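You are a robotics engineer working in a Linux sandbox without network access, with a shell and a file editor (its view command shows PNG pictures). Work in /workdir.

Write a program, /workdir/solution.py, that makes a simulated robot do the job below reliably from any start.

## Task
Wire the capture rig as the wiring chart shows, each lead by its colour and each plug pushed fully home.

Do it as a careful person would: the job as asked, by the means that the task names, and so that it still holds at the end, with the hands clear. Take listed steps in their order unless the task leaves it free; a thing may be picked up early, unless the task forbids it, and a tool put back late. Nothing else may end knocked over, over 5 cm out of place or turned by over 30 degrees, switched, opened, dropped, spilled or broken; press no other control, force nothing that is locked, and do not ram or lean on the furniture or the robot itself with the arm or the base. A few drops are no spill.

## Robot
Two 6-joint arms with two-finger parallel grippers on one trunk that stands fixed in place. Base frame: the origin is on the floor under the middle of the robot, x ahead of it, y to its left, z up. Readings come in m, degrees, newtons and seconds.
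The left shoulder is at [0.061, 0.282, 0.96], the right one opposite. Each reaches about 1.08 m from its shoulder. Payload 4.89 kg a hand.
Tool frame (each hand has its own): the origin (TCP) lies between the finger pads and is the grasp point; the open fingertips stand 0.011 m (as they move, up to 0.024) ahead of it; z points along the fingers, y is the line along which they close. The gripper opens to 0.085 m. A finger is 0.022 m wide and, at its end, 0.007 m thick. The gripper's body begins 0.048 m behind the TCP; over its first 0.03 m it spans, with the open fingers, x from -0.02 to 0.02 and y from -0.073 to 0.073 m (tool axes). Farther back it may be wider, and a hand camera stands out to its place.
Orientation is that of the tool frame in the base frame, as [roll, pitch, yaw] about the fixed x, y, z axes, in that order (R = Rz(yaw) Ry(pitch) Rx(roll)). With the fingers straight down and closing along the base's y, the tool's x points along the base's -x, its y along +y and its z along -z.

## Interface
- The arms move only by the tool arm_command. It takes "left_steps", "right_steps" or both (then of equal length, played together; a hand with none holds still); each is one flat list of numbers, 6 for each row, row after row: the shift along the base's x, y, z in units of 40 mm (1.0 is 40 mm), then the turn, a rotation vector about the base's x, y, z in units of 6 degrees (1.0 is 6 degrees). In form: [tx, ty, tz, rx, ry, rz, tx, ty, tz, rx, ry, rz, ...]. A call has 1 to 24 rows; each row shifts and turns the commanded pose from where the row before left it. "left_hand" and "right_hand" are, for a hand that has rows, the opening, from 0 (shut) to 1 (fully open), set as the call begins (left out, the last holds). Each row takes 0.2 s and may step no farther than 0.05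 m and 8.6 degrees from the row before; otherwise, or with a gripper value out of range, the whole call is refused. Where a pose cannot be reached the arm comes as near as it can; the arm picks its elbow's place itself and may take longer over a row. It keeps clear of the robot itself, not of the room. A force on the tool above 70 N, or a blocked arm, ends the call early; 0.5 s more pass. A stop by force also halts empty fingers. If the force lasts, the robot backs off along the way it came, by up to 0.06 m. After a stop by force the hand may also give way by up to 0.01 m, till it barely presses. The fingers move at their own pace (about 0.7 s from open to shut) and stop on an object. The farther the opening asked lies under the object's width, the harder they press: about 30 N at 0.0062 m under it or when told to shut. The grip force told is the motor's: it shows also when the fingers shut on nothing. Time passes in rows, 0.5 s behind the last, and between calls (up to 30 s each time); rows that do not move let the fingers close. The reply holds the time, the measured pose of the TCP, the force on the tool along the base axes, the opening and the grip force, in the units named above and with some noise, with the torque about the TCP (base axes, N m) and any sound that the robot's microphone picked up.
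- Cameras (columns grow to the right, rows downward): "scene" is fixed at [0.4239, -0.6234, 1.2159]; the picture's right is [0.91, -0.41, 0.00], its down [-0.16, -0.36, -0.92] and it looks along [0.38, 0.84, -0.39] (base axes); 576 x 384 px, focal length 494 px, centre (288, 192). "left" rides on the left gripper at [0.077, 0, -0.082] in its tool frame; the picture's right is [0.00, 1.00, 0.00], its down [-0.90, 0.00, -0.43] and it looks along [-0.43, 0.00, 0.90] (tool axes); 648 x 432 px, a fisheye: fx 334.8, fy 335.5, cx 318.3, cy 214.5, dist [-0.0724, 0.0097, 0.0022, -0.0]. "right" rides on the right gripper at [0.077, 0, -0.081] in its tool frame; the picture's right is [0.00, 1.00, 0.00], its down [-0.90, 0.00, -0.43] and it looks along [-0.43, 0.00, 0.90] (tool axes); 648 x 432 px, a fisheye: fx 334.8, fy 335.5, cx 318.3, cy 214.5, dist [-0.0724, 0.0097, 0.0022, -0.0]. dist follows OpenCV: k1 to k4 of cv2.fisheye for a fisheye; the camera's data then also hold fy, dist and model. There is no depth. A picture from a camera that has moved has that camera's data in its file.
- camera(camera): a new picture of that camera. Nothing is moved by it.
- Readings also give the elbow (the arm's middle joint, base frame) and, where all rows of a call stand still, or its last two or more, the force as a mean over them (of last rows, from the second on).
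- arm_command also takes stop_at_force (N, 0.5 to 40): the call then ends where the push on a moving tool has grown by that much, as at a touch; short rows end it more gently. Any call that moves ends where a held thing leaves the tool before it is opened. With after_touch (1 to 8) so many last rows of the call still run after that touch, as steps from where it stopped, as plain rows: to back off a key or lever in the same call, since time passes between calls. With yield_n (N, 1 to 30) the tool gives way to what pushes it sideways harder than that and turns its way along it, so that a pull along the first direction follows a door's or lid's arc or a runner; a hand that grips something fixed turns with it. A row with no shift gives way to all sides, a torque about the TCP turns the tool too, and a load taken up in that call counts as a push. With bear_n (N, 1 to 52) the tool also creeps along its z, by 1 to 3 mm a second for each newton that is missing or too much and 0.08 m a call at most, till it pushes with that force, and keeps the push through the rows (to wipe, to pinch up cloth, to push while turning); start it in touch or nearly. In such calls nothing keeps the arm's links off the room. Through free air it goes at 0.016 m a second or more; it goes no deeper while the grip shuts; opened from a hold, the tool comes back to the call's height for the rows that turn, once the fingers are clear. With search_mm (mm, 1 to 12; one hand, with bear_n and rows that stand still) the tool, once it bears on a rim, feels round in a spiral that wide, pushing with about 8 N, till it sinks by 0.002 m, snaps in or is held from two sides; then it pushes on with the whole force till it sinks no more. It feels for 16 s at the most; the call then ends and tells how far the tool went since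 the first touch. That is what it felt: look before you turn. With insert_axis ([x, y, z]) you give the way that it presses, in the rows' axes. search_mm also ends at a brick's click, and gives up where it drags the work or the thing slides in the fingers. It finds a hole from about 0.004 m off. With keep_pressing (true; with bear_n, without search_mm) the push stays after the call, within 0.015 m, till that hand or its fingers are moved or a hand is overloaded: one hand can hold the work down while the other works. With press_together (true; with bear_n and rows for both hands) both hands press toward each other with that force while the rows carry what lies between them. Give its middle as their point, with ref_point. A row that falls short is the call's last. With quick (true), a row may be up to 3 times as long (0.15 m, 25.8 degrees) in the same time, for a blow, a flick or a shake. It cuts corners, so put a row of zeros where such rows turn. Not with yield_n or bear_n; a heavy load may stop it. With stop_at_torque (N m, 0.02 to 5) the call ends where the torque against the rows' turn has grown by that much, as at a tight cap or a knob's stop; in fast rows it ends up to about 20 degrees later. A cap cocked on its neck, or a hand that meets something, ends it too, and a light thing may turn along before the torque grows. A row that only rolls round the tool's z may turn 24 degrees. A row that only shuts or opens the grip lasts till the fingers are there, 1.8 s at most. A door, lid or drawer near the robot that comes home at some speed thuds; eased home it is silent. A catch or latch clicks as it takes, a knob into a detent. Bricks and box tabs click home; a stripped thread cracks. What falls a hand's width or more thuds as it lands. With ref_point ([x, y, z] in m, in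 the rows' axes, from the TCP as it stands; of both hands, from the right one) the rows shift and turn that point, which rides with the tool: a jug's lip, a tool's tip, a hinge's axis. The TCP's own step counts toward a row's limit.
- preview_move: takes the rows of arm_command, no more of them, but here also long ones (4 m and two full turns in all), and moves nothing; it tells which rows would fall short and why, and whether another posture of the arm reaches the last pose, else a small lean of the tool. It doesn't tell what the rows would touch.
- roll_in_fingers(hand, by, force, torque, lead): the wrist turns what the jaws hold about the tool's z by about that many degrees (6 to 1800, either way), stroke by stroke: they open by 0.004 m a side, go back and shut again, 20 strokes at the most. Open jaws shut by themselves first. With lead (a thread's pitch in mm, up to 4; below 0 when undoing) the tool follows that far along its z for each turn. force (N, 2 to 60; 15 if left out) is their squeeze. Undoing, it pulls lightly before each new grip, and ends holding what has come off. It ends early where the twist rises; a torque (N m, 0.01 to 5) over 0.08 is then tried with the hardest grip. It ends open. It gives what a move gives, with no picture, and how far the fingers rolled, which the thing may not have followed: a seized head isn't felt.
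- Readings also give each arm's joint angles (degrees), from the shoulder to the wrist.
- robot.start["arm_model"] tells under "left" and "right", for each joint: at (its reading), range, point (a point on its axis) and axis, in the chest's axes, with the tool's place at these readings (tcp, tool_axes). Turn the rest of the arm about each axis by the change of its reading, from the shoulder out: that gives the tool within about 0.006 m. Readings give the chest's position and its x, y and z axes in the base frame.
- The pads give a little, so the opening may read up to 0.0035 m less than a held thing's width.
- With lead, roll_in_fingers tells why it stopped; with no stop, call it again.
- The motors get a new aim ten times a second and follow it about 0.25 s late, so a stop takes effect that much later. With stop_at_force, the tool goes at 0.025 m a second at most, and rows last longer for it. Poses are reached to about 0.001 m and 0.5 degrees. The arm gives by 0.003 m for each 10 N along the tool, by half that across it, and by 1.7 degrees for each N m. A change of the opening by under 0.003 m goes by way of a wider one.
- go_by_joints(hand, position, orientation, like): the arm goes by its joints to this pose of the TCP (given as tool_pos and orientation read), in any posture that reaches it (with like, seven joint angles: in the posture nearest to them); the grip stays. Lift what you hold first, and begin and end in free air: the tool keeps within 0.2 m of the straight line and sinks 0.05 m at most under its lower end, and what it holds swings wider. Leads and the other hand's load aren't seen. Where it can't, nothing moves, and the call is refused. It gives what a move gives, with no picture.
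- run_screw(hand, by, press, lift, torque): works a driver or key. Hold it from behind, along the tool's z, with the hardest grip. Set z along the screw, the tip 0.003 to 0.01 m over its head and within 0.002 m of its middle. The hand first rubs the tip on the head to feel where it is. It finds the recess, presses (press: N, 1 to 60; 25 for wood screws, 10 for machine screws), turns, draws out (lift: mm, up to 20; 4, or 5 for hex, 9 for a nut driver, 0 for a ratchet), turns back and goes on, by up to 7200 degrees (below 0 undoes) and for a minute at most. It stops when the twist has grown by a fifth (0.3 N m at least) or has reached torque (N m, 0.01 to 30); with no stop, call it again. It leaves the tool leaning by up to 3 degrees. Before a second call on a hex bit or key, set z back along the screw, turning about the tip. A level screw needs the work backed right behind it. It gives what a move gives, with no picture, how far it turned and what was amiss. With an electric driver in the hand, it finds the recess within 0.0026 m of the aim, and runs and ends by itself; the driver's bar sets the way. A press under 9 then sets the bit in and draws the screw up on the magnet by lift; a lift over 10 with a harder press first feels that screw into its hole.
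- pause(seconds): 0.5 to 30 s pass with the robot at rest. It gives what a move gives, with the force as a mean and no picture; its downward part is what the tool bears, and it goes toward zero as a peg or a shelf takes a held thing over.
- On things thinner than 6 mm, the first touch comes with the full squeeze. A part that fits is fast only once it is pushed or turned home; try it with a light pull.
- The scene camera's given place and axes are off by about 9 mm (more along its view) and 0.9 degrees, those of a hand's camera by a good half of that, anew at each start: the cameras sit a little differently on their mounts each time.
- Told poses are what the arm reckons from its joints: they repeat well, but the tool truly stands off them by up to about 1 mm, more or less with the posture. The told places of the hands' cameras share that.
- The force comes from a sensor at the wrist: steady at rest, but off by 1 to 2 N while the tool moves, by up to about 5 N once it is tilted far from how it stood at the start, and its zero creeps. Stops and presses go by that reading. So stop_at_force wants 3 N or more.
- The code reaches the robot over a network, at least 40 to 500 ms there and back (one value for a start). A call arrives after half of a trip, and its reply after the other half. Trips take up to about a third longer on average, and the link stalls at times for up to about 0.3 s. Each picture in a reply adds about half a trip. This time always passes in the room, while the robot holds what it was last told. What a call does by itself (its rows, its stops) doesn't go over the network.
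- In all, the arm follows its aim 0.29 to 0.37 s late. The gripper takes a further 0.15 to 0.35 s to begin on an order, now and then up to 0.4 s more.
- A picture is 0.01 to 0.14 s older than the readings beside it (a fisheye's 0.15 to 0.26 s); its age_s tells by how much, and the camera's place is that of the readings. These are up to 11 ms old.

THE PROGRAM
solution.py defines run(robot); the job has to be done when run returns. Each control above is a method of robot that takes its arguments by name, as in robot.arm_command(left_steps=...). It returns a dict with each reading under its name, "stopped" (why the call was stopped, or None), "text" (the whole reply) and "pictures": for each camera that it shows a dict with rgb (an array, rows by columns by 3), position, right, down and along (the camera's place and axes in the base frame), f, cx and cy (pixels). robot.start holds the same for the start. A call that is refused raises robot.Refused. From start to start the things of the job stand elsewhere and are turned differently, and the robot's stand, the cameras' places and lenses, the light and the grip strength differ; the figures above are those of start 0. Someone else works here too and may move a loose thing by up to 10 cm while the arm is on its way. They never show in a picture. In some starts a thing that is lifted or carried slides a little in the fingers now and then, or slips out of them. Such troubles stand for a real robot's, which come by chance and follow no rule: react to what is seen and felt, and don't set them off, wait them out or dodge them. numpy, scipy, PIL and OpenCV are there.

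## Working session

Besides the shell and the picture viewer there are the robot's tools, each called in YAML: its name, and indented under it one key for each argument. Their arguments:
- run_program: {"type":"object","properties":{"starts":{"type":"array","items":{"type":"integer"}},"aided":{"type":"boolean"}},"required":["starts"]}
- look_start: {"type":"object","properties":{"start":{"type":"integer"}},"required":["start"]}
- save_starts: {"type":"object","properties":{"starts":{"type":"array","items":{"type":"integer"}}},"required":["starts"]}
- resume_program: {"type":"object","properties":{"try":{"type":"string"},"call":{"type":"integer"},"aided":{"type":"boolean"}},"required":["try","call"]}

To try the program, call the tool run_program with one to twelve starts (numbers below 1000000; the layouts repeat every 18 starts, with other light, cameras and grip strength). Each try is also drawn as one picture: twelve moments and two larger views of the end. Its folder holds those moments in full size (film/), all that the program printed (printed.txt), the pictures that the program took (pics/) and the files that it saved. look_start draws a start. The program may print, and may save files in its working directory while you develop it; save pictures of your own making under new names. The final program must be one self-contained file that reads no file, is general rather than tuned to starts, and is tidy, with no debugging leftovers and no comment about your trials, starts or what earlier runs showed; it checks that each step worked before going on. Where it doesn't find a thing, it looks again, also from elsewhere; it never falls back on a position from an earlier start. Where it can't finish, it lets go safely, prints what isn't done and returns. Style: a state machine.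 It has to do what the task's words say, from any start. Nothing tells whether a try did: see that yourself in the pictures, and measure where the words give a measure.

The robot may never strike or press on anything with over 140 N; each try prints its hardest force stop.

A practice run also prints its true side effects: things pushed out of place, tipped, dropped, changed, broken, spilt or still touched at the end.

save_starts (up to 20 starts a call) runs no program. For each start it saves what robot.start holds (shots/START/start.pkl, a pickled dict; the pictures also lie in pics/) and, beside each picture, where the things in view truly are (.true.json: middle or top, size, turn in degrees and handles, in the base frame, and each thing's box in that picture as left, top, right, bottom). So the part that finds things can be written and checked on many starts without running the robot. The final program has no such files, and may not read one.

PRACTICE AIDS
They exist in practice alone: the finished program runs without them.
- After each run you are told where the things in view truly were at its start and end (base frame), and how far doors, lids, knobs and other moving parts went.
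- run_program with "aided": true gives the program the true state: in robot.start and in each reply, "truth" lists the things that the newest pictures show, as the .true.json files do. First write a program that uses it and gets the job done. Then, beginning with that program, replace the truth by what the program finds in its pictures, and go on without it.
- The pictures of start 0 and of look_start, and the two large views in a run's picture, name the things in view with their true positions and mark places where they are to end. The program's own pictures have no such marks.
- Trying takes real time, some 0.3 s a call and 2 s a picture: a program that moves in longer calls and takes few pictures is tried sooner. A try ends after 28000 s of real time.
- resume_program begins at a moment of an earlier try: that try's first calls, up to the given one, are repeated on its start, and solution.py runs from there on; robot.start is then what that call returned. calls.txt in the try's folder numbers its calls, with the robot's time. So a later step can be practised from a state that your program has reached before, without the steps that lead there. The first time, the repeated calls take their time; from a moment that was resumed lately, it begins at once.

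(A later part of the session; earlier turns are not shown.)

View /workdir/v/left_a.png

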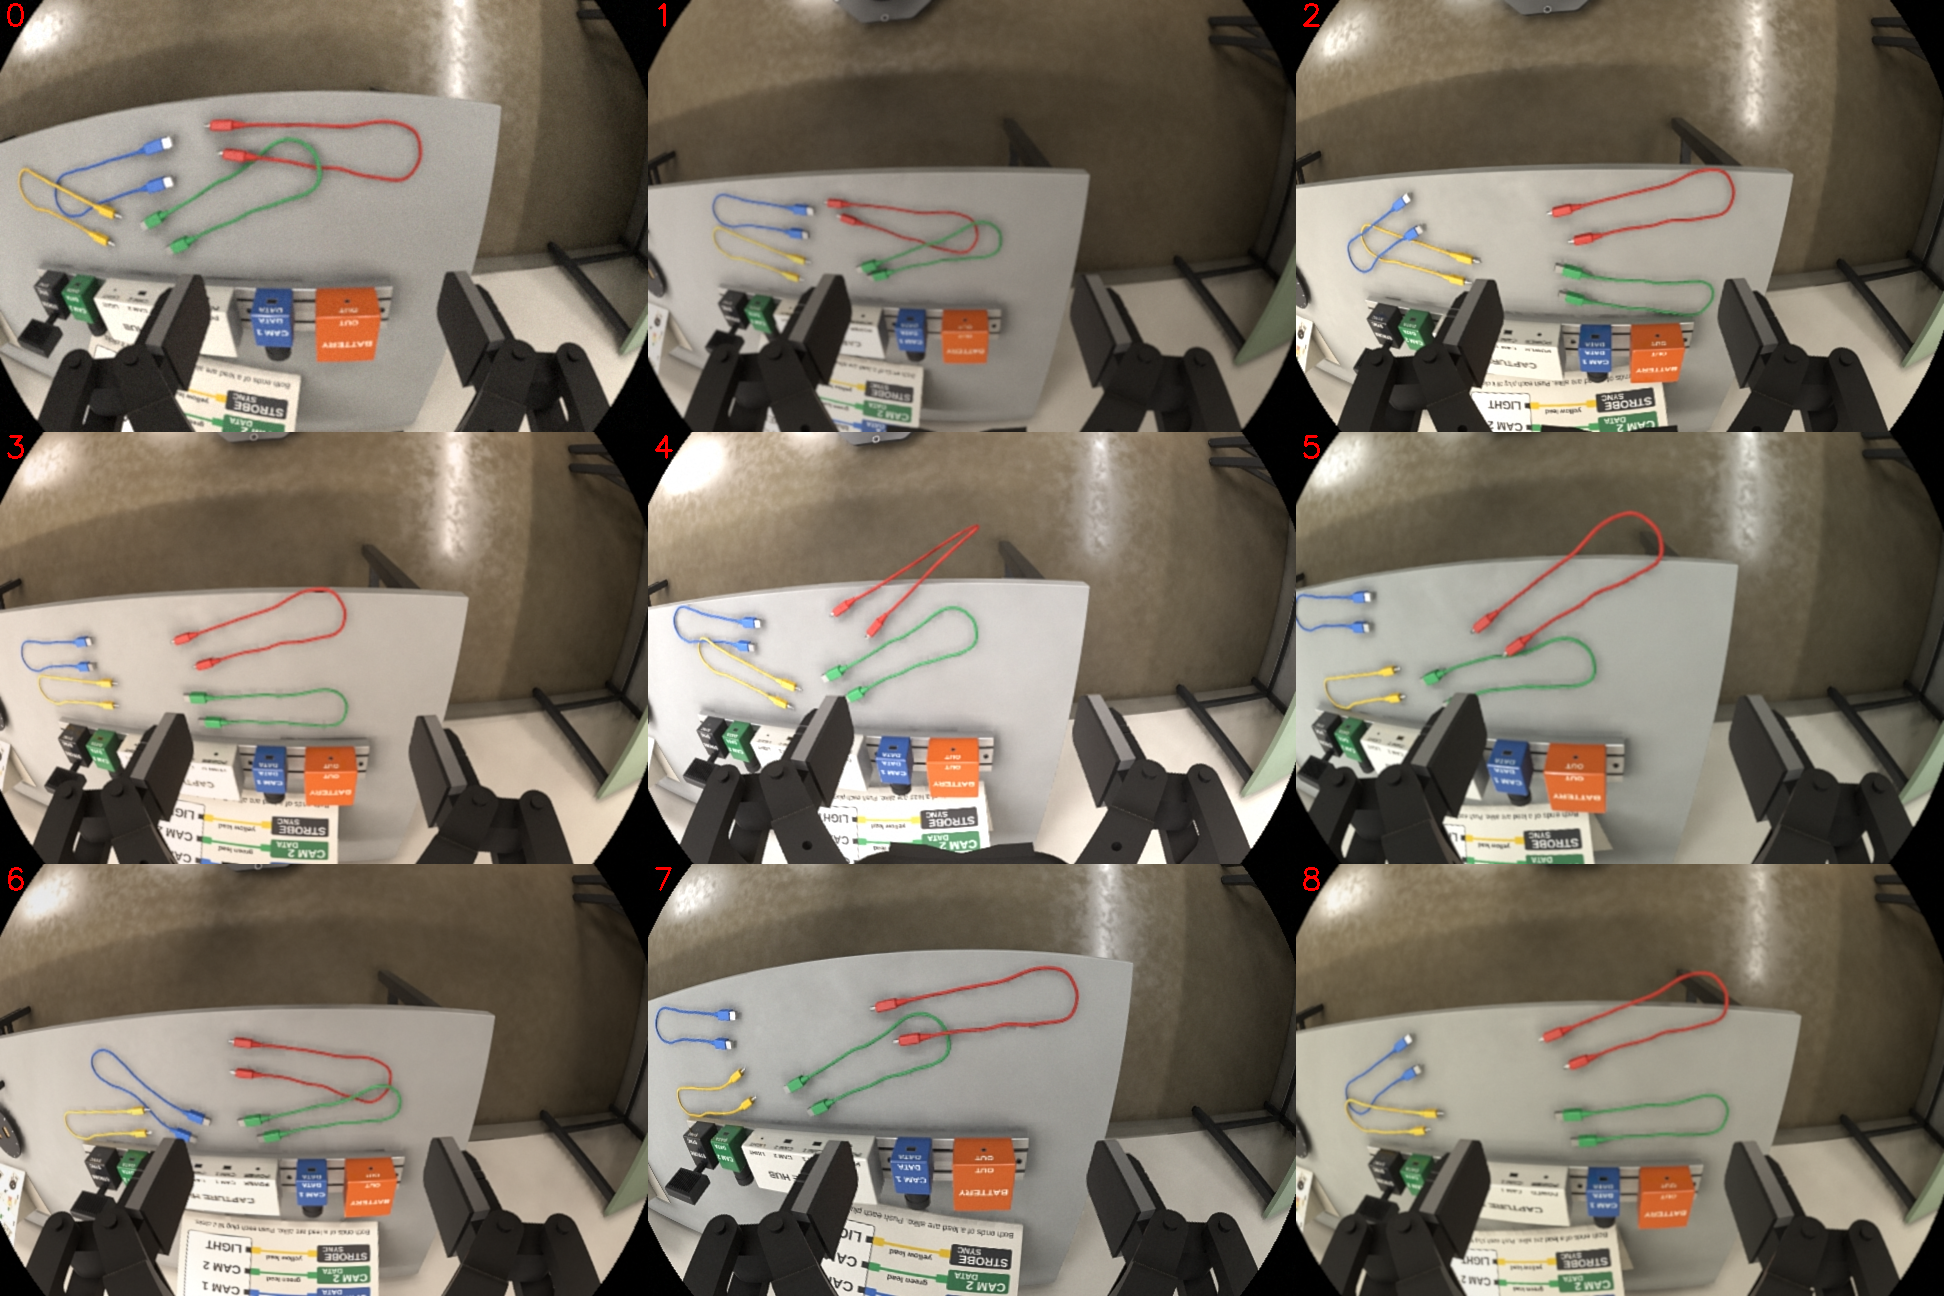

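```bash
cd /workdir; mkdir -p dev; cat > dev/geo.py <<'EOF'
import numpy as np, cv2, json
from scipy.spatial.transform import Rotation as Rot
class Cam:
    def __init__(s,d):
        s.p=np.array(d['position'],float)
        R=np.array([d['right'],d['down'],d['along']],float).T
        u,_,vt=np.linalg.svd(R); s.R=u@vt
        s.fx=d['f']; s.fy=d.get('fy',d['f']); s.cx=d['cx']; s.cy=d['cy']
        s.k=np.array(d['dist'],float) if d.get('model')=='fisheye' else None
        s.rgb=d.get('rgb')
    def proj(s,P):
        q=(np.asarray(P,float)-s.p)@s.R
        if s.k is None:
            return np.stack([s.fx*q[...,0]/q[...,2]+s.cx,s.fy*q[...,1]/q[...,2]+s.cy],-1)
        r=np.hypot(q[...,0],q[...,1])+1e-12; t=np.arctan2(r,q[...,2]); t2=t*t
        td=t*(1+t2*(s.k[0]+t2*(s.k[1]+t2*(s.k[2]+t2*s.k[3]))))
        return np.stack([s.fx*td*q[...,0]/r+s.cx,s.fy*td*q[...,1]/r+s.cy],-1)
    def ray(s,uv):
        uv=np.asarray(uv,float); a=(uv[...,0]-s.cx)/s.fx; b=(uv[...,1]-s.cy)/s.fy
        if s.k is None:
            d=np.stack([a,b,np.ones_like(a)],-1); d/=np.linalg.norm(d,axis=-1,keepdims=True)
        else:
            td=np.hypot(a,b)+1e-12; t=td.copy()
            for _ in range(12):
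                t2=t*t; t=td/(1+t2*(s.k[0]+t2*(s.k[1]+t2*(s.k[2]+t2*s.k[3]))))
            d=np.stack([np.sin(t)*a/td,np.sin(t)*b/td,np.cos(t)],-1)
        return d@s.R.T
    def on_z(s,uv,z):
        d=s.ray(uv); return s.p+d*((z-s.p[2])/d[...,2])[...,None]
def load(path):
    d=json.load(open(path[:-4]+'.json')); d['rgb']=cv2.imread(path)[...,::-1].copy(); return Cam(d)
def ortho(c,x0,x1,y0,y1,z,res):
    X,Y=np.meshgrid(np.arange(x1,x0,-res),np.arange(y1,y0,-res),indexing='ij')
    uv=c.proj(np.stack([X,Y,np.full_like(X,z)],-1)).astype(np.float32)
    return cv2.remap(c.rgb,uv[...,0],uv[...,1],cv2.INTER_CUBIC)
EOF
cd dev; python3 -c "
from geo import *
c=load('../shots/0/pics/000_left.png')
for uv,z in (((346,301),0.78),((272,301),0.78),((380,290),0.755),((45,272),0.755),((500,105),0.74),((200,100),0.74)): print(c.on_z(np.array(uv),z))
c=load('../shots/0/pics/000_right.png')
for uv,z in (((312,365),0.78),((367,365),0.78),((265,352),0.755)): print(c.on_z(np.array(uv),z))
"
```

```text
[0.86738317 0.32834559 0.78      ]
[0.86804049 0.23187089 0.78      ]
[0.87015307 0.37746861 0.755     ]
[ 0.87738673 -0.23515997  0.755     ]
[0.61072551 0.52026856 0.74      ]
[0.61521418 0.15498242 0.74      ]
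[ 0.87224692 -0.17405719  0.78      ]
[ 0.87555485 -0.0879737   0.78      ]
[ 0.87210092 -0.25034387  0.755     ]
```

```bash
cd /workdir; cat > dev/mv.py <<'EOF'
import numpy as np, time, pickle
from scipy.spatial.transform import Rotation as Rot
DOWN=np.diag([-1.,1,-1])
def tool_R(yaw,tilt):
    return Rot.from_euler('z',yaw,degrees=True).as_matrix()@Rot.from_euler('y',-tilt,degrees=True).as_matrix()@DOWN
class Rb:
    def __init__(s,robot): s.robot=robot; s.last=dict(robot.start)
    def pose(s,h): return np.array(s.last[h+'_tool_pos']),Rot.from_euler('xyz',s.last[h+'_orientation'],degrees=True).as_matrix()
    def upd(s,r):
        s.last.update(r); return r
    def go(s,h,p,R=None,step=0.04,rstep=8,hand=None,still=0,**kw):
        p0,R0=s.pose(h)
        if R is None: R=R0
        d=np.array(p)-p0; w=Rot.from_matrix(R@R0.T).as_rotvec(degrees=True)
        n=int(max(1,np.ceil(np.linalg.norm(d)/step),np.ceil(np.linalg.norm(w)/rstep)))
        rows=[list(d/n/0.04)+list(w/n/6)]*n+[[0]*6]*still
        while rows:
            a={h+'_steps':[float(x) for r in rows[:24] for x in r]}; rows=rows[24:]
            if hand is not None: a[h+'_hand']=hand
            r=s.upd(s.robot.arm_command(**a,**kw))
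            if r['stopped']: print('STOP',r['stopped']); break
        return r
    def pic(s,h):
        r=s.robot.camera(camera=h); return r
EOF
cat dev/mv.py > solution.py; cat >> solution.py <<'EOF'
def run(robot):
    b=Rb(robot)
    r=b.go('left',[0.80,0.28,0.88],tool_R(0,20)); print(r['text']); print(list(r.keys()), list(r['pictures']))
    r=b.pic('left'); print(r['text']); print(list(r.keys()), list(r['pictures']))
    for y in (0.33,0.23,0.13,0.05,-0.03):
        b.go('left',[0.83,y,0.80],tool_R(0,40),hand=0.6); b.pic('left')
    b.go('left',[0.70,0.1,0.9],tool_R(0,0),hand=1.0); b.pic('left')
    b.go('left',[0.70,0.1,0.79],tool_R(0,0)); b.pic('left')
    b.go('left',[0.68,0.19,0.79],tool_R(-90,30)); b.pic('left')
    b.go('left',[0.68,0.06,0.79],tool_R(-90,30)); b.pic('left')
    b.go('left',[0.78,0.08,0.79],tool_R(-90,0)); b.pic('left')
    b.go('left',[0.6,0.3,1.0],tool_R(0,0))
    for y in (-0.09,-0.175):
        b.go('right',[0.83,y,0.80],tool_R(0,40),hand=0.6); b.pic('right')
    b.go('right',[0.75,-0.05,0.79],tool_R(90,20),hand=1); b.pic('right')
    b.go('right',[0.75,0.05,0.79],tool_R(90,30),hand=1); b.pic('right')
    b.pic('scene')
EOF
```

```text
(no output)
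```

run_program:
  starts: [0]
  aided: true

```text
start 0: the program ran to its end; ended at 47 s after 32 calls; force stops 0; side effects: none; picture: runs/002_start0/film.png
truly, at the start (base frame, m): red lead middle [0.68, 0.319, 0.743]; red plug middle [0.65, 0.183, 0.746], turned 176.0 degrees; red plug middle [0.686, 0.196, 0.747], turned 170.0 degrees; blue lead middle [0.717, -0.042, 0.743]; blue plug middle [0.668, 0.091, 0.747], turned 10.0 degrees; blue plug middle [0.718, 0.085, 0.747], turned 11.0 degrees; green lead middle [0.731, 0.205, 0.744]; green plug middle [0.768, 0.068, 0.747], turned -158.0 degrees; green plug middle [0.806, 0.101, 0.747], turned -157.0 degrees; yellow lead middle [0.728, -0.151, 0.744]; yellow plug middle [0.755, -0.013, 0.747], turned -22.0 degrees; yellow plug middle [0.801, -0.043, 0.746], turned -22.0 degrees
truly, at the end (base frame, m): red lead middle [0.68, 0.319, 0.743]; red plug middle [0.65, 0.183, 0.746], turned 176.0 degrees; red plug middle [0.686, 0.196, 0.747], turned 170.0 degrees; blue lead middle [0.717, -0.042, 0.743]; blue plug middle [0.668, 0.091, 0.747], turned 10.0 degrees; blue plug middle [0.718, 0.085, 0.747], turned 11.0 degrees; green lead middle [0.731, 0.205, 0.744]; green plug middle [0.768, 0.068, 0.747], turned -158.0 degrees; green plug middle [0.806, 0.101, 0.747], turned -157.0 degrees; yellow lead middle [0.728, -0.151, 0.744]; yellow plug middle [0.755, -0.013, 0.747], turned -22.0 degrees; yellow plug middle [0.801, -0.043, 0.746], turned -22.0 degrees; wiring chart middle [1.135, 0.029, 0.873], turned -102.0 degrees
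clock: 2.0
left_tool_pos: [0.7996, 0.2801, 0.8804]
left_orientation: [179.9, 19.7, 180.0]
left_ft_force: [-0.2, -0.3, 0.3]
left_ft_torque: [0.04, -0.03, -0.01]
left_finger_gap: 0.0852
left_grasp_force: 0.0
left_joint angles: [0.5, 35.7, 0.0, 90.3, 145.7, 90.3, 0.5]
left_elbow: [0.308, 0.4109, 1.305]
right_tool_pos: [0.5357, -0.1647, 1.0278]
right_orientation: [180.0, 0.0, 180.0]
right_ft_force: [-0.3, 0.2, 0.5]
right_ft_torque: [-0.03, -0.06, 0.0]
right_finger_gap: 0.0852
right_grasp_force: 0.2
right_joint angles: [13.9, 6.4, 0.0, 100.3, 106.7, 90.0, 13.9]
right_elbow: [0.105, -0.402, 1.382]
left joints allow a turn about the tool's z of: [170.0, -170.0]
chest position: [0.0001, 0.0001, 0.9601]
chest axes: [[1.0, 0.0, 0.0001], [0.0, 1.0, 0.0], [-0.0001, 0.0, 1.0]]
['stopped', 'text', 'clock', 'left_tool_pos', 'left_orientation', 'left_ft_force', 'left_ft_torque', 'left_finger_gap', 'left_grasp_force', 'left_joint angles', 'left_elbow', 'right_tool_pos', 'right_orientation', 'right_ft_force', 'right_ft_torque', 'right_finger_gap', 'right_grasp_force', 'right_joint angles', 'right_elbow', "left joints allow a turn about the tool's z of", 'chest position', 'chest axes', 'truth', 'pictures'] []
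taken
['stopped', 'text', 'taken', 'truth', 'pictures'] ['left']
```

```bash
cd /workdir; ls runs/002_start0 runs/002_start0/pics runs/002_start0/film; cat runs/002_start0/calls.txt | cut -c1-200; cat > dev/mont.py <<'EOF'
import sys,cv2,numpy as np,os
def mont(paths,out,cols=3,scale=1.0,crop=None):
    ims=[]
    for p in paths:
        im=cv2.imread(p)
        if crop: im=im[crop[1]:crop[3],crop[0]:crop[2]]
        im=cv2.resize(im,None,fx=scale,fy=scale,interpolation=cv2.INTER_CUBIC if scale>1 else cv2.INTER_AREA)
        cv2.putText(im,os.path.basename(p)[:-4],(5,18),0,0.55,(0,0,255),2); ims.append(im)
    h=max(i.shape[0] for i in ims); w=max(i.shape[1] for i in ims)
    ims=[cv2.copyMakeBorder(i,0,h-i.shape[0],0,w-i.shape[1],0) for i in ims]
    while len(ims)%cols: ims.append(np.zeros_like(ims[0]))
    cv2.imwrite(out,np.vstack([np.hstack(ims[i:i+cols]) for i in range(0,len(ims),cols)]))
if __name__=='__main__':
    a=sys.argv[1:]; crop=None
    if a[0].startswith('c='): crop=[int(x) for x in a[0][2:].split(',')]; a=a[1:]
    mont(a[3:],a[0],int(a[1]),float(a[2]),crop)
EOF
python3 dev/mont.py v/m.png 3 1 $(ls runs/002_start0/pics/*.png | tail -n +4 | head -9);python3 dev/mont.py v/m2.png 3 1 $(ls runs/002_start0/pics/*.png | tail -n +13)
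```

```text
runs/002_start0:
calls.txt
film
film.png
pics
printed.txt
solution.py

runs/002_start0/film:
00_0s.png
01_7s.png
02_12s.png
03_12s.png
04_19s.png
05_25s.png
06_31s.png
07_38s.png
08_44s.png
09_44s.png
10_46s.png
11_47s.png

runs/002_start0/pics:
000_left.json
000_left.png
000_right.json
000_right.png
000_scene.json
000_scene.png
002_left.json
002_left.png
004_left.json
004_left.png
007_left.json
007_left.png
009_left.json
009_left.png
011_left.json
011_left.png
014_left.json
014_left.png
016_left.json
016_left.png
019_left.json
019_left.png
021_left.json
021_left.png
024_left.json
024_left.png
026_left.json
026_left.png
030_right.json
030_right.png
033_right.json
033_right.png
035_right.json
035_right.png
038_right.json
038_right.png
039_scene.json
039_scene.png
1 2.0 s arm_command
2 2.4 s camera
3 4.4 s arm_command
4 4.8 s camera
5 6.6 s arm_command
6 7.1 s camera
7 9.1 s arm_command
8 9.5 s camera
9 11.3 s arm_command
10 11.8 s camera
11 13.5 s arm_command
12 13.9 s camera
13 16.3 s arm_command
14 16.7 s camera
15 18.5 s arm_command
16 18.9 s camera
17 22.6 s arm_command
18 23.0 s camera
19 25.0 s arm_command
20 25.4 s camera
21 27.4 s arm_command
22 27.8 s camera
23 31.5 s arm_command
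24 35.3 s arm_command
25 35.8 s camera
26 38.4 s arm_command
27 38.8 s camera
28 43.3 s arm_command
29 43.7 s camera
30 45.4 s arm_command
31 45.9 s camera
32 46.5 s camera
```

View /workdir/v/m.png

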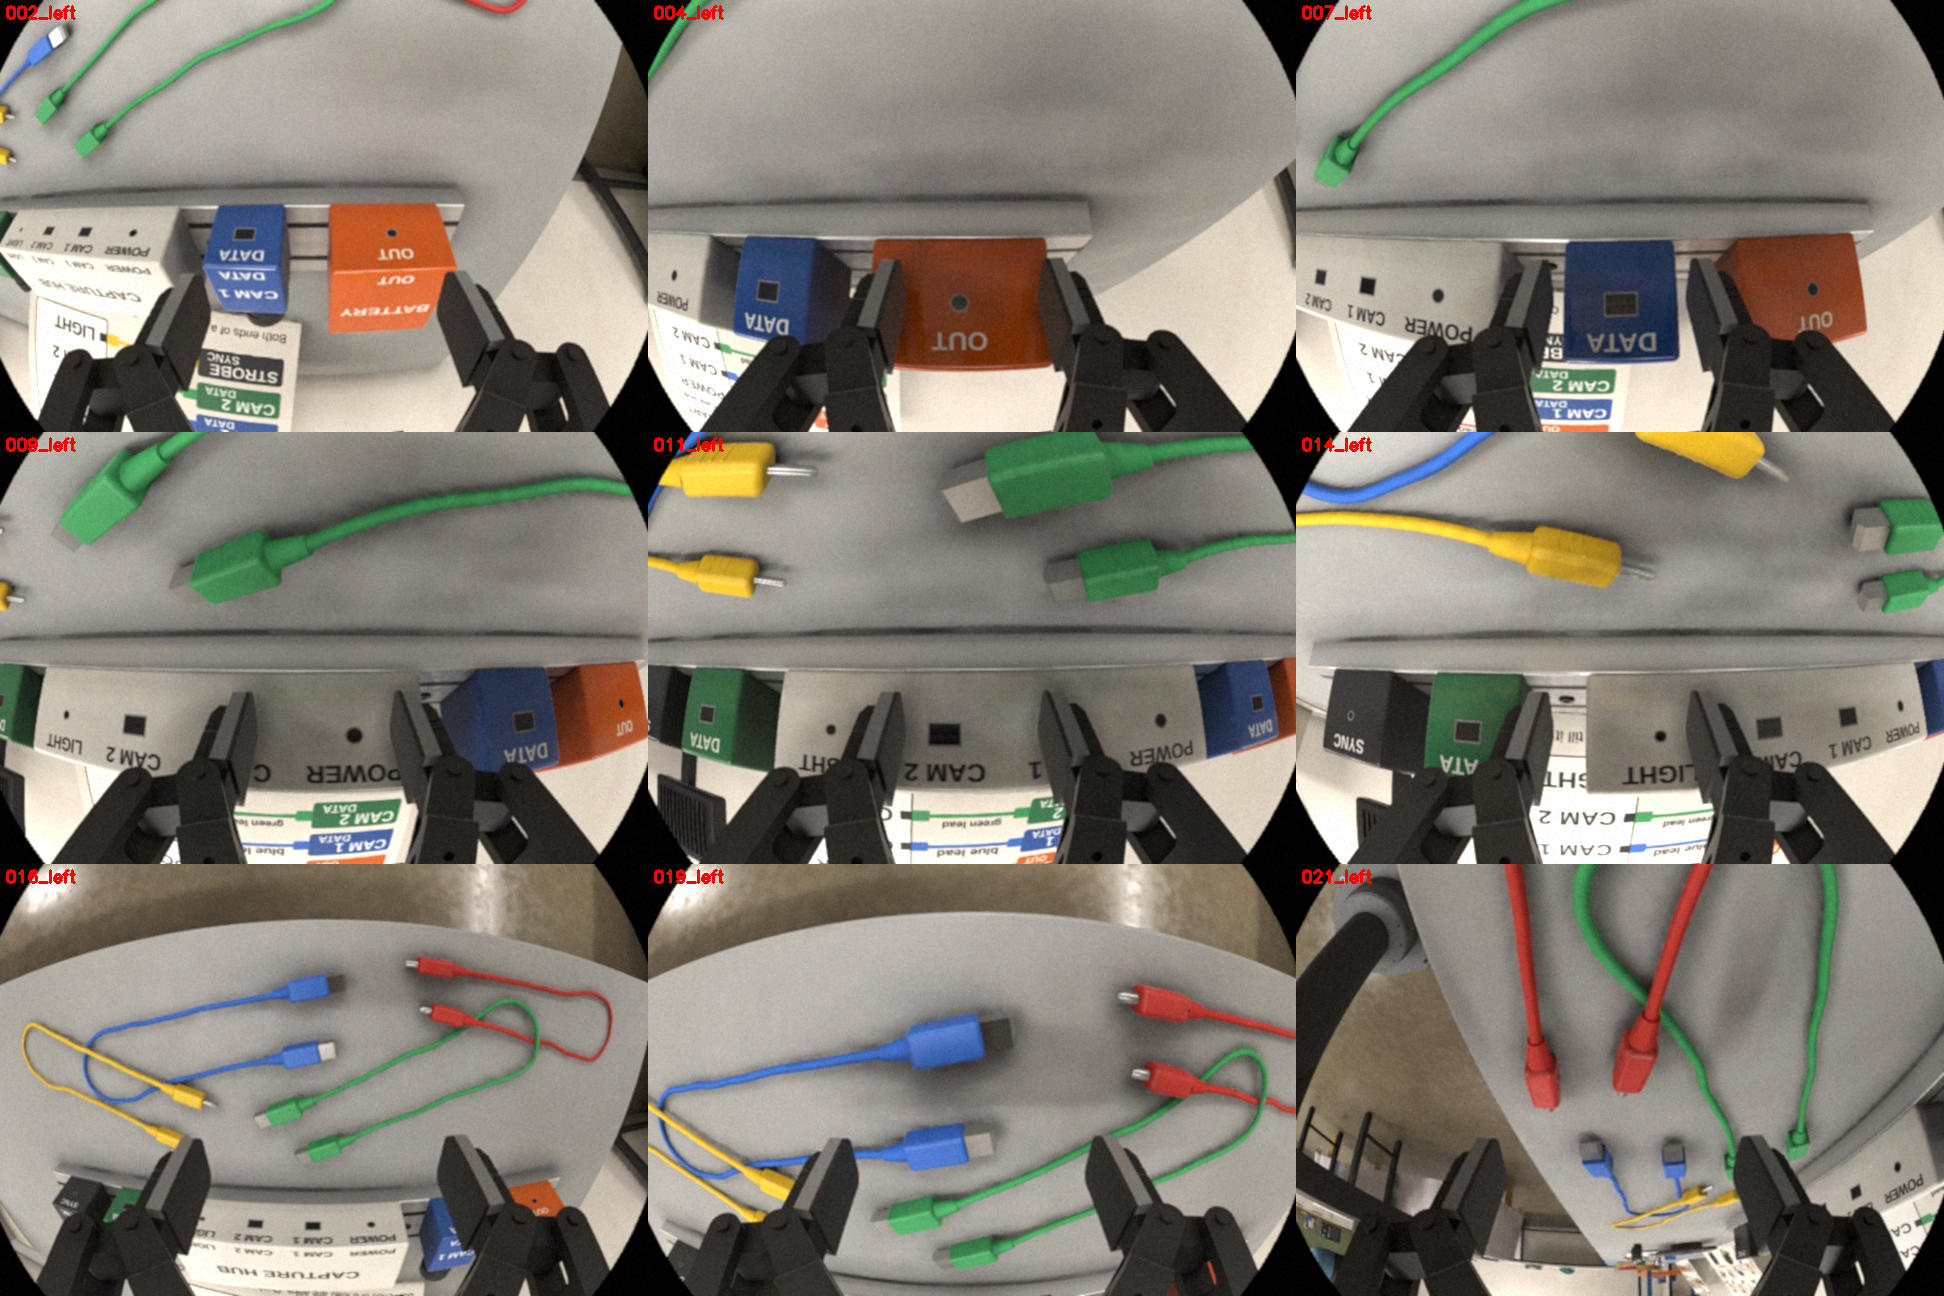

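View /workdir/v/m2.png

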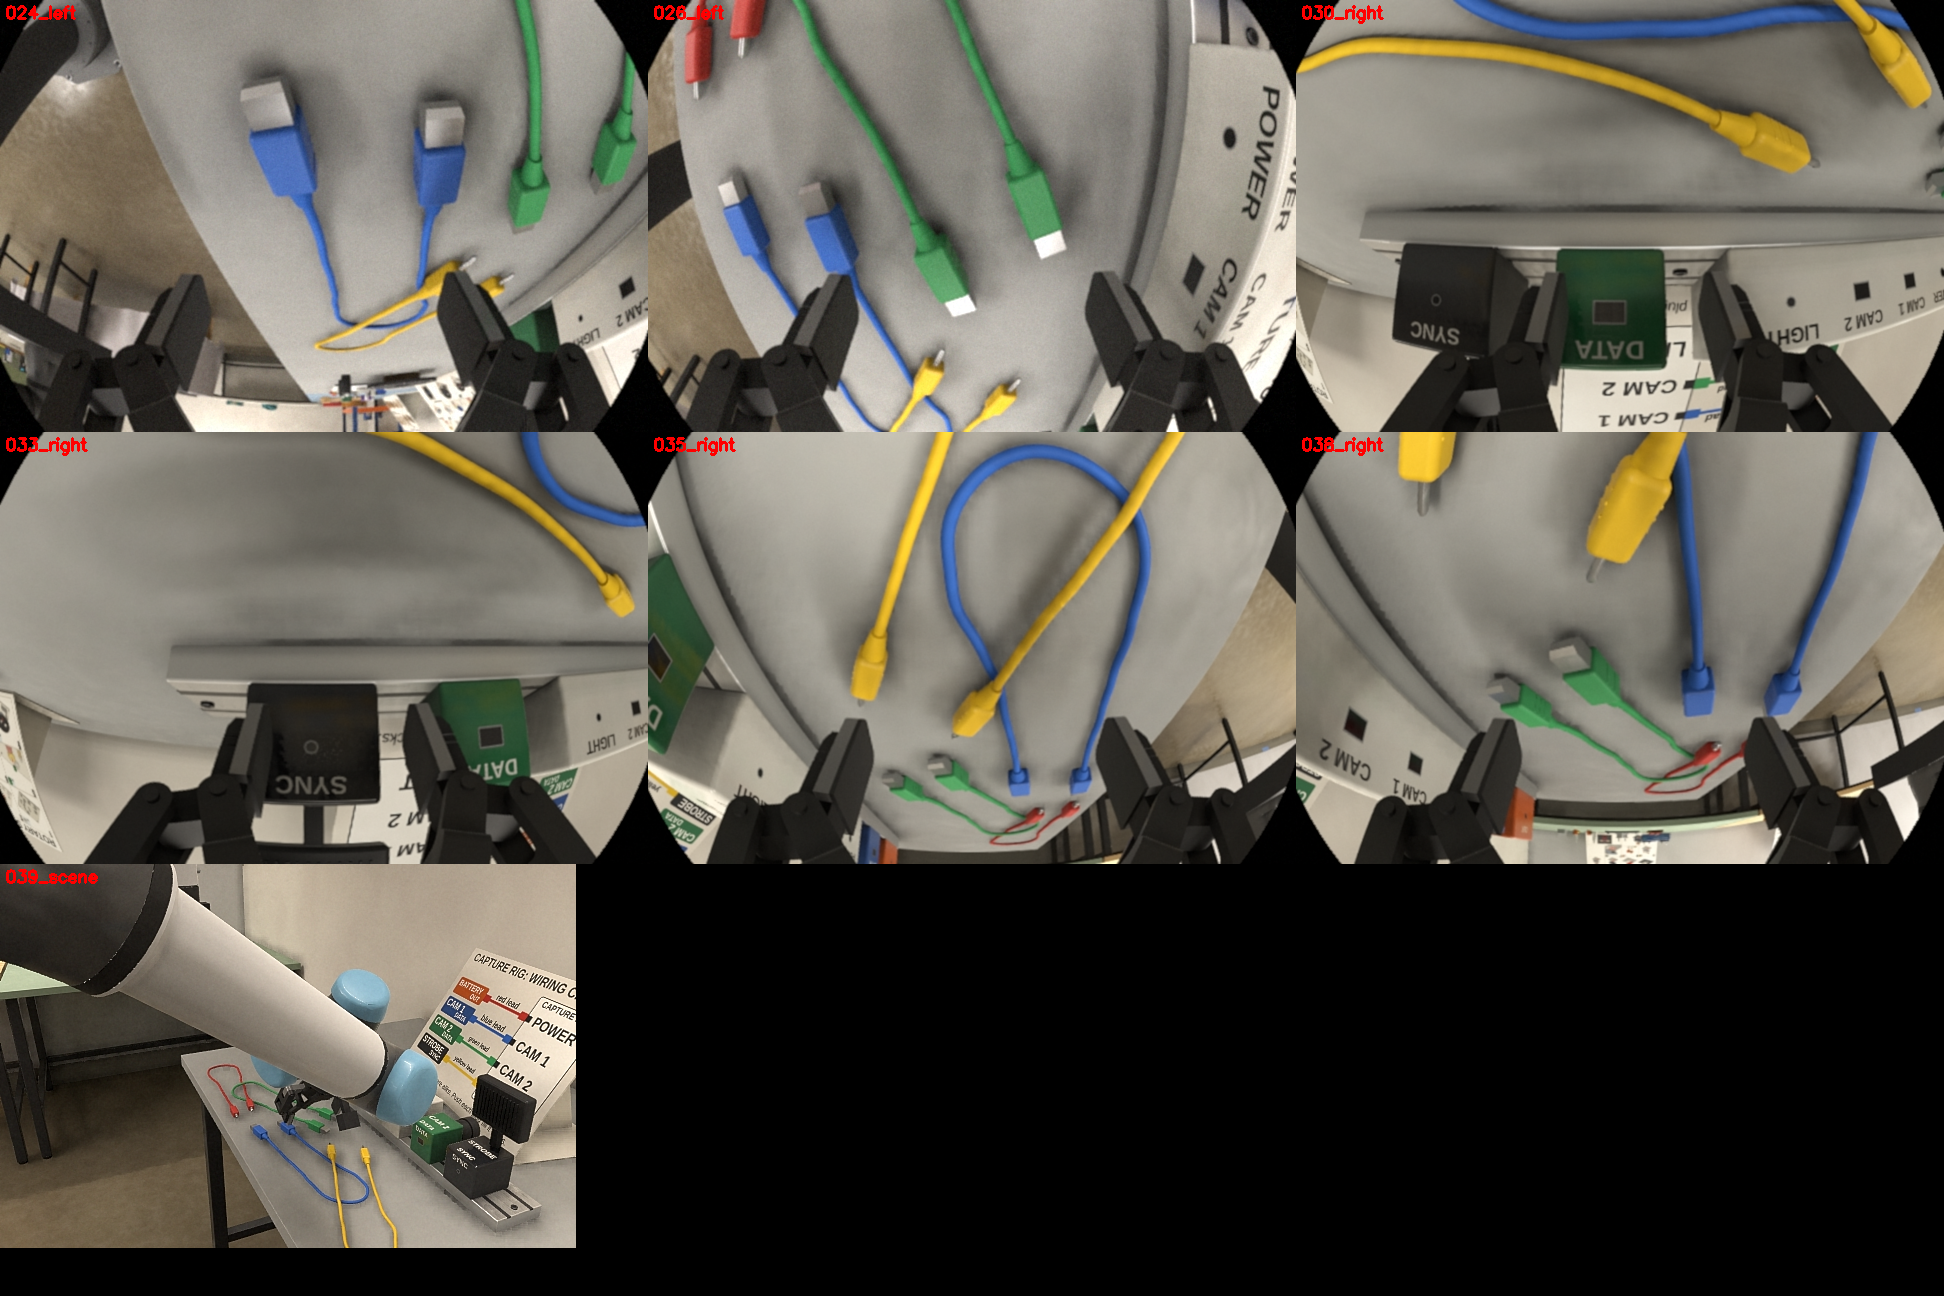

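```bash
cd /workdir; python3 -c "
import cv2,numpy as np
P='runs/002_start0/pics/'
def cr(f,x,y,w=80,s=5):
    im=cv2.imread(P+f+'.png'); im=cv2.copyMakeBorder(im,100,100,100,100,0); x+=100;y+=100
    return cv2.resize(im[y-w//2:y+w//2,x-w//2:x+w//2],(400,400),interpolation=cv2.INTER_CUBIC)
a=[cr('004_left',311,302),cr('007_left',323,304),cr('011_left',297,302),cr('009_left',354,303)]
b=[cr('014_left',364,304),cr('014_left',565,95,100),cr('011_left',335,50,120),cr('011_left',130,38,120)]
c=[cr('021_left',298,295),cr('021_left',378,295),cr('019_left',330,170,120),cr('019_left',505,135,100)]
cv2.imwrite('v/m.png',np.vstack([np.hstack(a),np.hstack(b),np.hstack(c)]))
"
```

```text
(no output)
```

View /workdir/v/m.png

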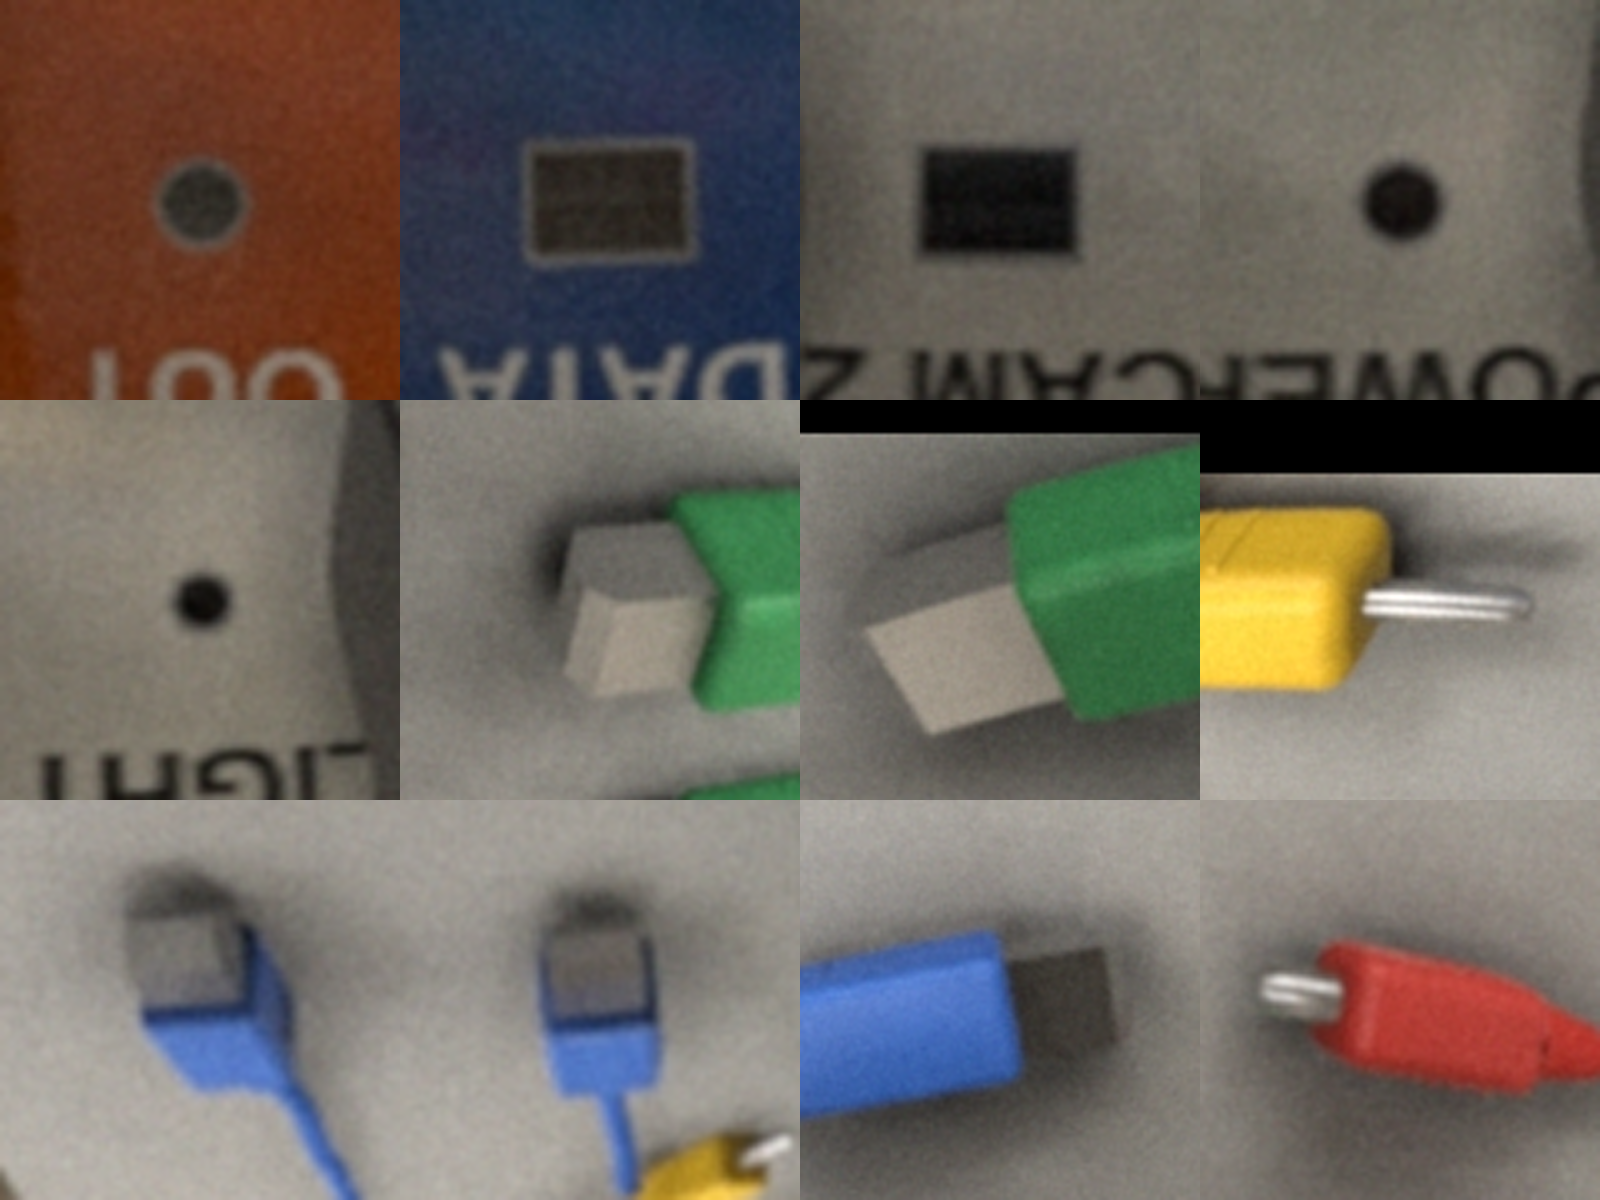

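```bash
cd /workdir/dev; cat > tri0.py <<'EOF'
from geo import *
from scipy.optimize import least_squares
P='../runs/002_start0/pics/'
obs={'002_left':{0:(391,233),1:(245,234),2:(133,233),3:(85,232),4:(49,231)},
'004_left':{0:(311,302),1:(120,291),2:(26,275)},
'007_left':{0:(516,289),1:(323,304),2:(142,296),3:(71,286),4:(25,277)},
'009_left':{0:(621,271),1:(524,289),2:(354,303),4:(134,293),5:(66,283)},
'011_left':{1:(609,271),2:(512,288),4:(297,302),5:(183,298),6:(59,281)},
'014_left':{2:(604,274),3:(552,284),4:(473,296),5:(364,304),6:(171,299),7:(55,283)},
'016_left':{2:(371,360),3:(313,362),4:(255,360),0:(534,337)},
'026_left':{2:(581,138),3:(546,273)},
}
def refine(im,uv):
    g=im.astype(float).mean(2); return np.array(uv,float)
cams={k:load(P+k+'.png') for k in obs}
def res(x):
    out=[]
    for k,o in obs.items():
        c=cams[k]; c2=Cam.__new__(Cam); c2.__dict__.update(c.__dict__)
        c2.p=c.p+c.R@x[:3]; c2.R=c.R@Rot.from_rotvec(x[3:6]).as_matrix()
        for i,uv in o.items(): out+=list(c2.proj(x[6+3*i:9+3*i])-uv)
    return np.array(out+list(x[:3]/0.01)+list(x[3:6]/0.02))
x0=np.r_[np.zeros(6),np.array([[0.87,y,0.78] for y in (0.33,0.23,0.14,0.09,0.04,0,-0.09,-0.17)]).ravel()]
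r=least_squares(res,x0); np.set_printoptions(precision=4,suppress=True)
print(r.x[:3],np.degrees(r.x[3:6])); S=r.x[6:].reshape(-1,3); print(S, np.diff(S[:,1])); print(np.std(r.fun))
EOF
python3 tri0.py
```

```text
[-0.002   0.0016  0.0028] [-0.1442 -0.0899  0.4387]
[[ 0.8617  0.3243  0.7907]
 [ 0.862   0.2297  0.7907]
 [ 0.8622  0.1428  0.7907]
 [ 0.8624  0.0913  0.7908]
 [ 0.8627  0.0389  0.7907]
 [ 0.8626 -0.0132  0.7909]
 [ 0.8634 -0.1009  0.7904]
 [ 6.494  -6.2943 -0.0932]] [-0.0946 -0.0869 -0.0515 -0.0523 -0.0521 -0.0877 -6.1934]
0.3462788035833856
```

```bash
cd /workdir/dev; cat > t1.py <<'EOF'
from geo import *
P='../runs/002_start0/pics/'
def cal(c):
    c.p=c.p+c.R@np.array([-0.002,0.0016,0.0028]); c.R=c.R@Rot.from_rotvec(np.radians([-0.1442,-0.0899,0.4387])).as_matrix(); return c
def plane(c,o,a,b,la,lb,res):
    A,B=np.meshgrid(np.arange(-la,la,res),np.arange(-lb,lb,res))
    uv=c.proj(o+A[...,None]*a+B[...,None]*b).astype(np.float32)
    im=cv2.remap(c.rgb,uv[...,0],uv[...,1],cv2.INTER_CUBIC)
    for k in range(-40,41,5):
        x=int(round((k*1e-3+la)/res)); cv2.line(im,(x,0),(x,14 if k%10==0 else 7),(255,0,0),1)
        if k%10==0: cv2.putText(im,str(k),(x-8,26),0,0.4,(255,0,0),1)
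        y=int(round((k*1e-3+lb)/res)); cv2.line(im,(0,y),(14 if k%10==0 else 7,y),(255,0,0),1)
    return im
rows=[]
for f,ce,yaw,z in (('026_left',(0.806,0.101),-157,0.7535),('019_left',(0.668,0.091),10,0.7535),('024_left',(0.718,0.085),11,0.7535),('019_left',(0.65,0.183),176,0.746),('021_left',(0.65,0.183),176,0.752),('011_left',(0.801,-0.043),-22,0.746),('014_left',(0.801,-0.043),-22,0.746),('011_left',(0.806,0.101),-157,0.747)):
    c=cal(load(P+f+'.png')); t=np.radians(yaw+90); a=np.array([np.cos(t),np.sin(t),0]); b=np.array([np.sin(t),-np.cos(t),0])
    rows.append(plane(c,np.array([*ce,z]),a,b,0.04,0.016,0.0001))
cv2.imwrite('../v/m.png',np.vstack([np.hstack(rows[i:i+2]) for i in range(0,8,2)])[...,::-1])
EOF
python3 t1.py
```

```text
(no output)
```

View /workdir/v/m.png

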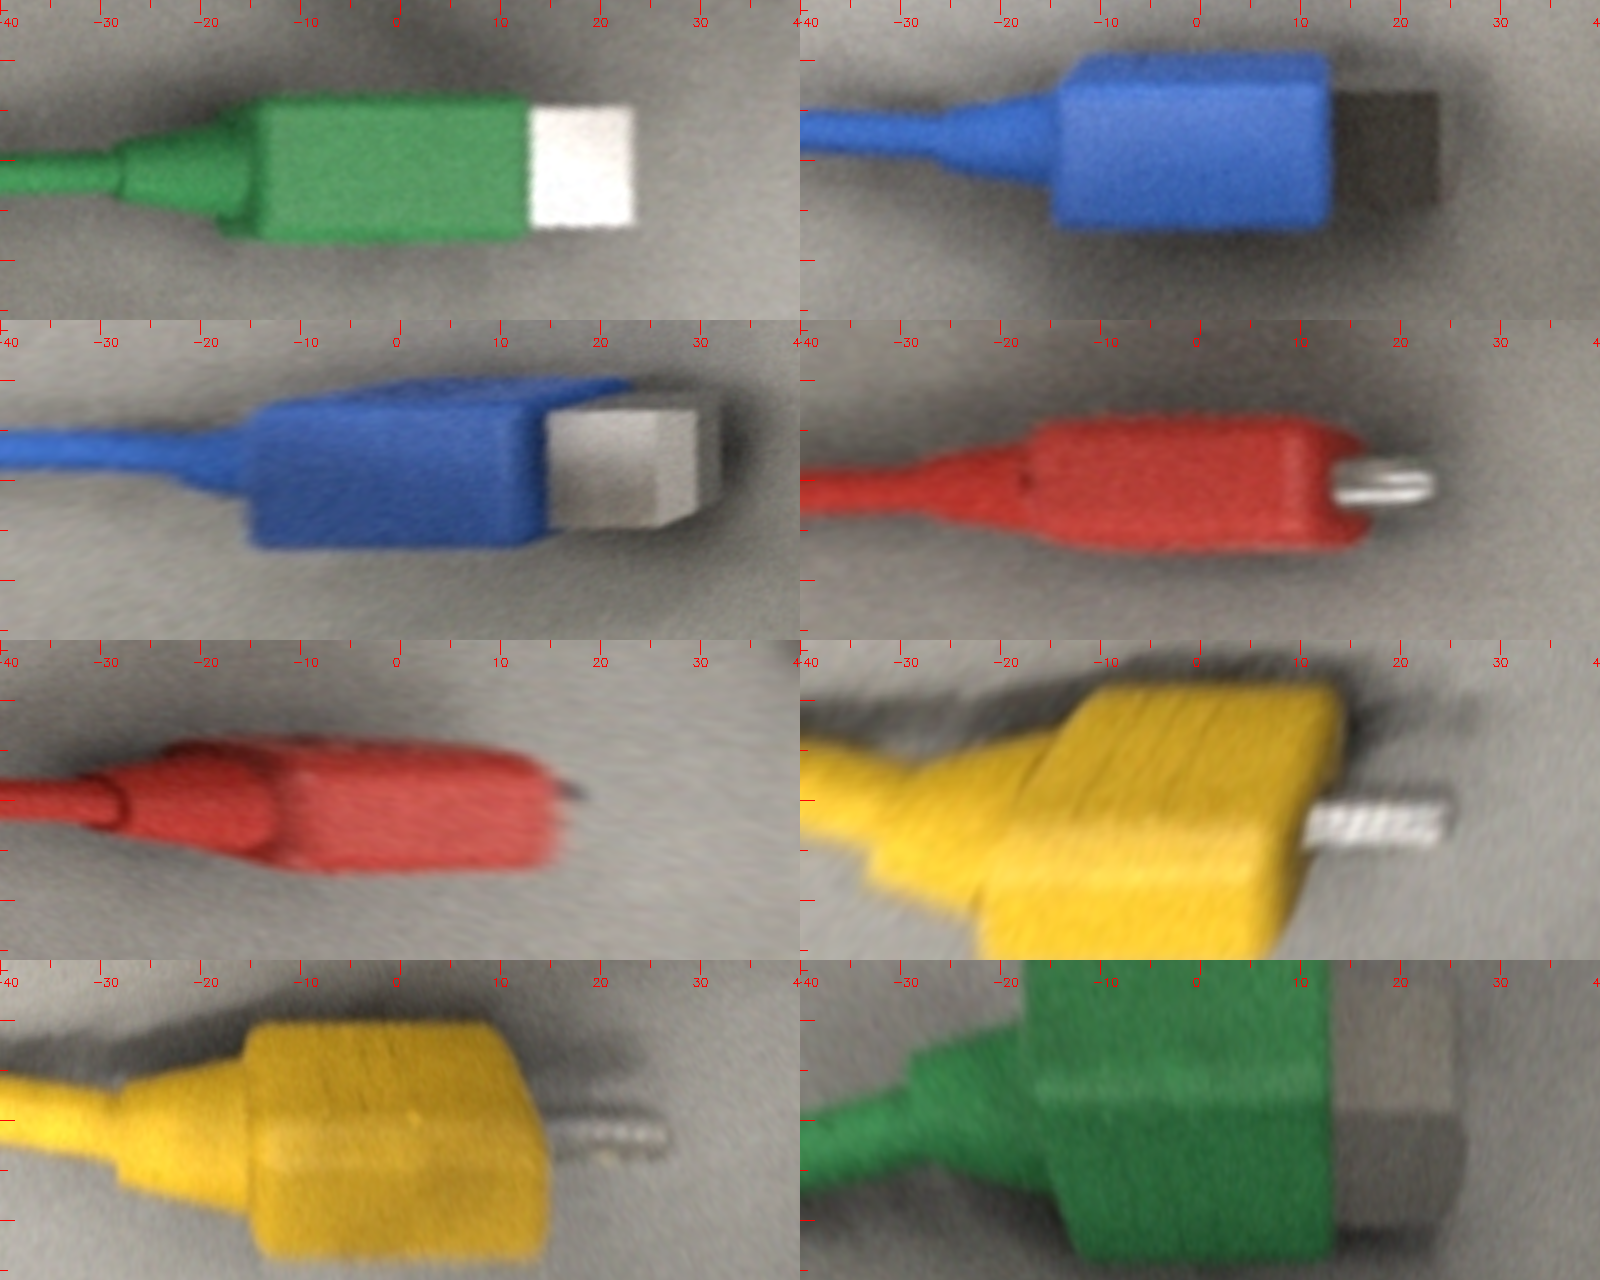

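```bash
cd /workdir; cat dev/mv.py > solution.py; cat >> solution.py <<'EOF'
def brief(r,h):
    print({k:v for k,v in r.items() if k.startswith(h+'_') and 'joint' not in k and 'elbow' not in k or not (k.startswith('left') or k.startswith('right') or k.startswith('chest') or k in('text','truth','pictures'))})
def plugs(r,col):
    return [(t['centre'],t['yaw'],t['tilt']) for t in r['truth'] if t['name']==col+' plug']
def run(robot):
    b=Rb(robot); h='left'
    print(type(robot.start['truth']))
    for op,tilt in ((0.15,0),(0.4,0),(0.15,12)):
        b.go(h,[0.78,0.36,0.775],tool_R(0,tilt),hand=op,still=4)
        r=b.go(h,[0.78,0.36,0.755],step=0.001,stop_at_force=3); brief(r,h)
        r=b.upd(robot.pause(seconds=0.5)); brief(r,h)
        b.go(h,[0.78,0.36,0.79])
    # blue plug
    c=np.array([0.718,0.085,0.747]); yaw=101.; tilt=10
    a=np.array([np.cos(np.radians(yaw)),np.sin(np.radians(yaw)),0])
    R=tool_R(yaw,tilt); g=c-0.003*a-R[:,2]*0.0195
    b.go(h,g+[0,0,0.06],R,hand=0.4,still=2); b.pic(h)
    b.go(h,g+[0,0,0.02],R,still=2); b.pic(h)
    r=b.go(h,g,R,step=0.005,still=2); brief(r,h); b.pic(h)
    r=b.go(h,g,R,hand=0,still=4); brief(r,h); b.pic(h)
    r=b.go(h,g+[0,0,0.05],R,step=0.01,still=2); brief(r,h); b.pic(h); b.pic('scene')
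    r=b.go(h,[0.76,0.12,0.83],tool_R(0,tilt),step=0.01,rstep=5,still=2); brief(r,h); b.pic(h); b.pic('scene')
    b.go('right',[0.76,-0.02,0.88],tool_R(90,35),still=2); b.pic('right')
    b.go('right',[0.76,0.04,0.85],tool_R(90,35),still=2); b.pic('right')
    b.go('right',[0.6,-0.2,1.0],tool_R(0,0))
    S=np.array([0.862,0.2297,0.7907]); R=tool_R(0,tilt)
    tcp=lambda d: S+np.array([-d-0.0295,0,0])-R[:,2]*0.0195
    r=b.go(h,tcp(0.03),R,step=0.01,still=2); brief(r,h); b.pic(h)
    r=b.go(h,tcp(0.005),R,step=0.01,still=2); brief(r,h); b.pic(h); b.pic('scene')
    for i in range(12):
        r=b.go(h,tcp(0.003-0.002*i),R,step=0.001,still=2); brief(r,h)
        if abs(r[h+'_ft_force'][0])>25: break
    b.pic(h); b.pic('scene')
EOF
```

```text
(no output)
```

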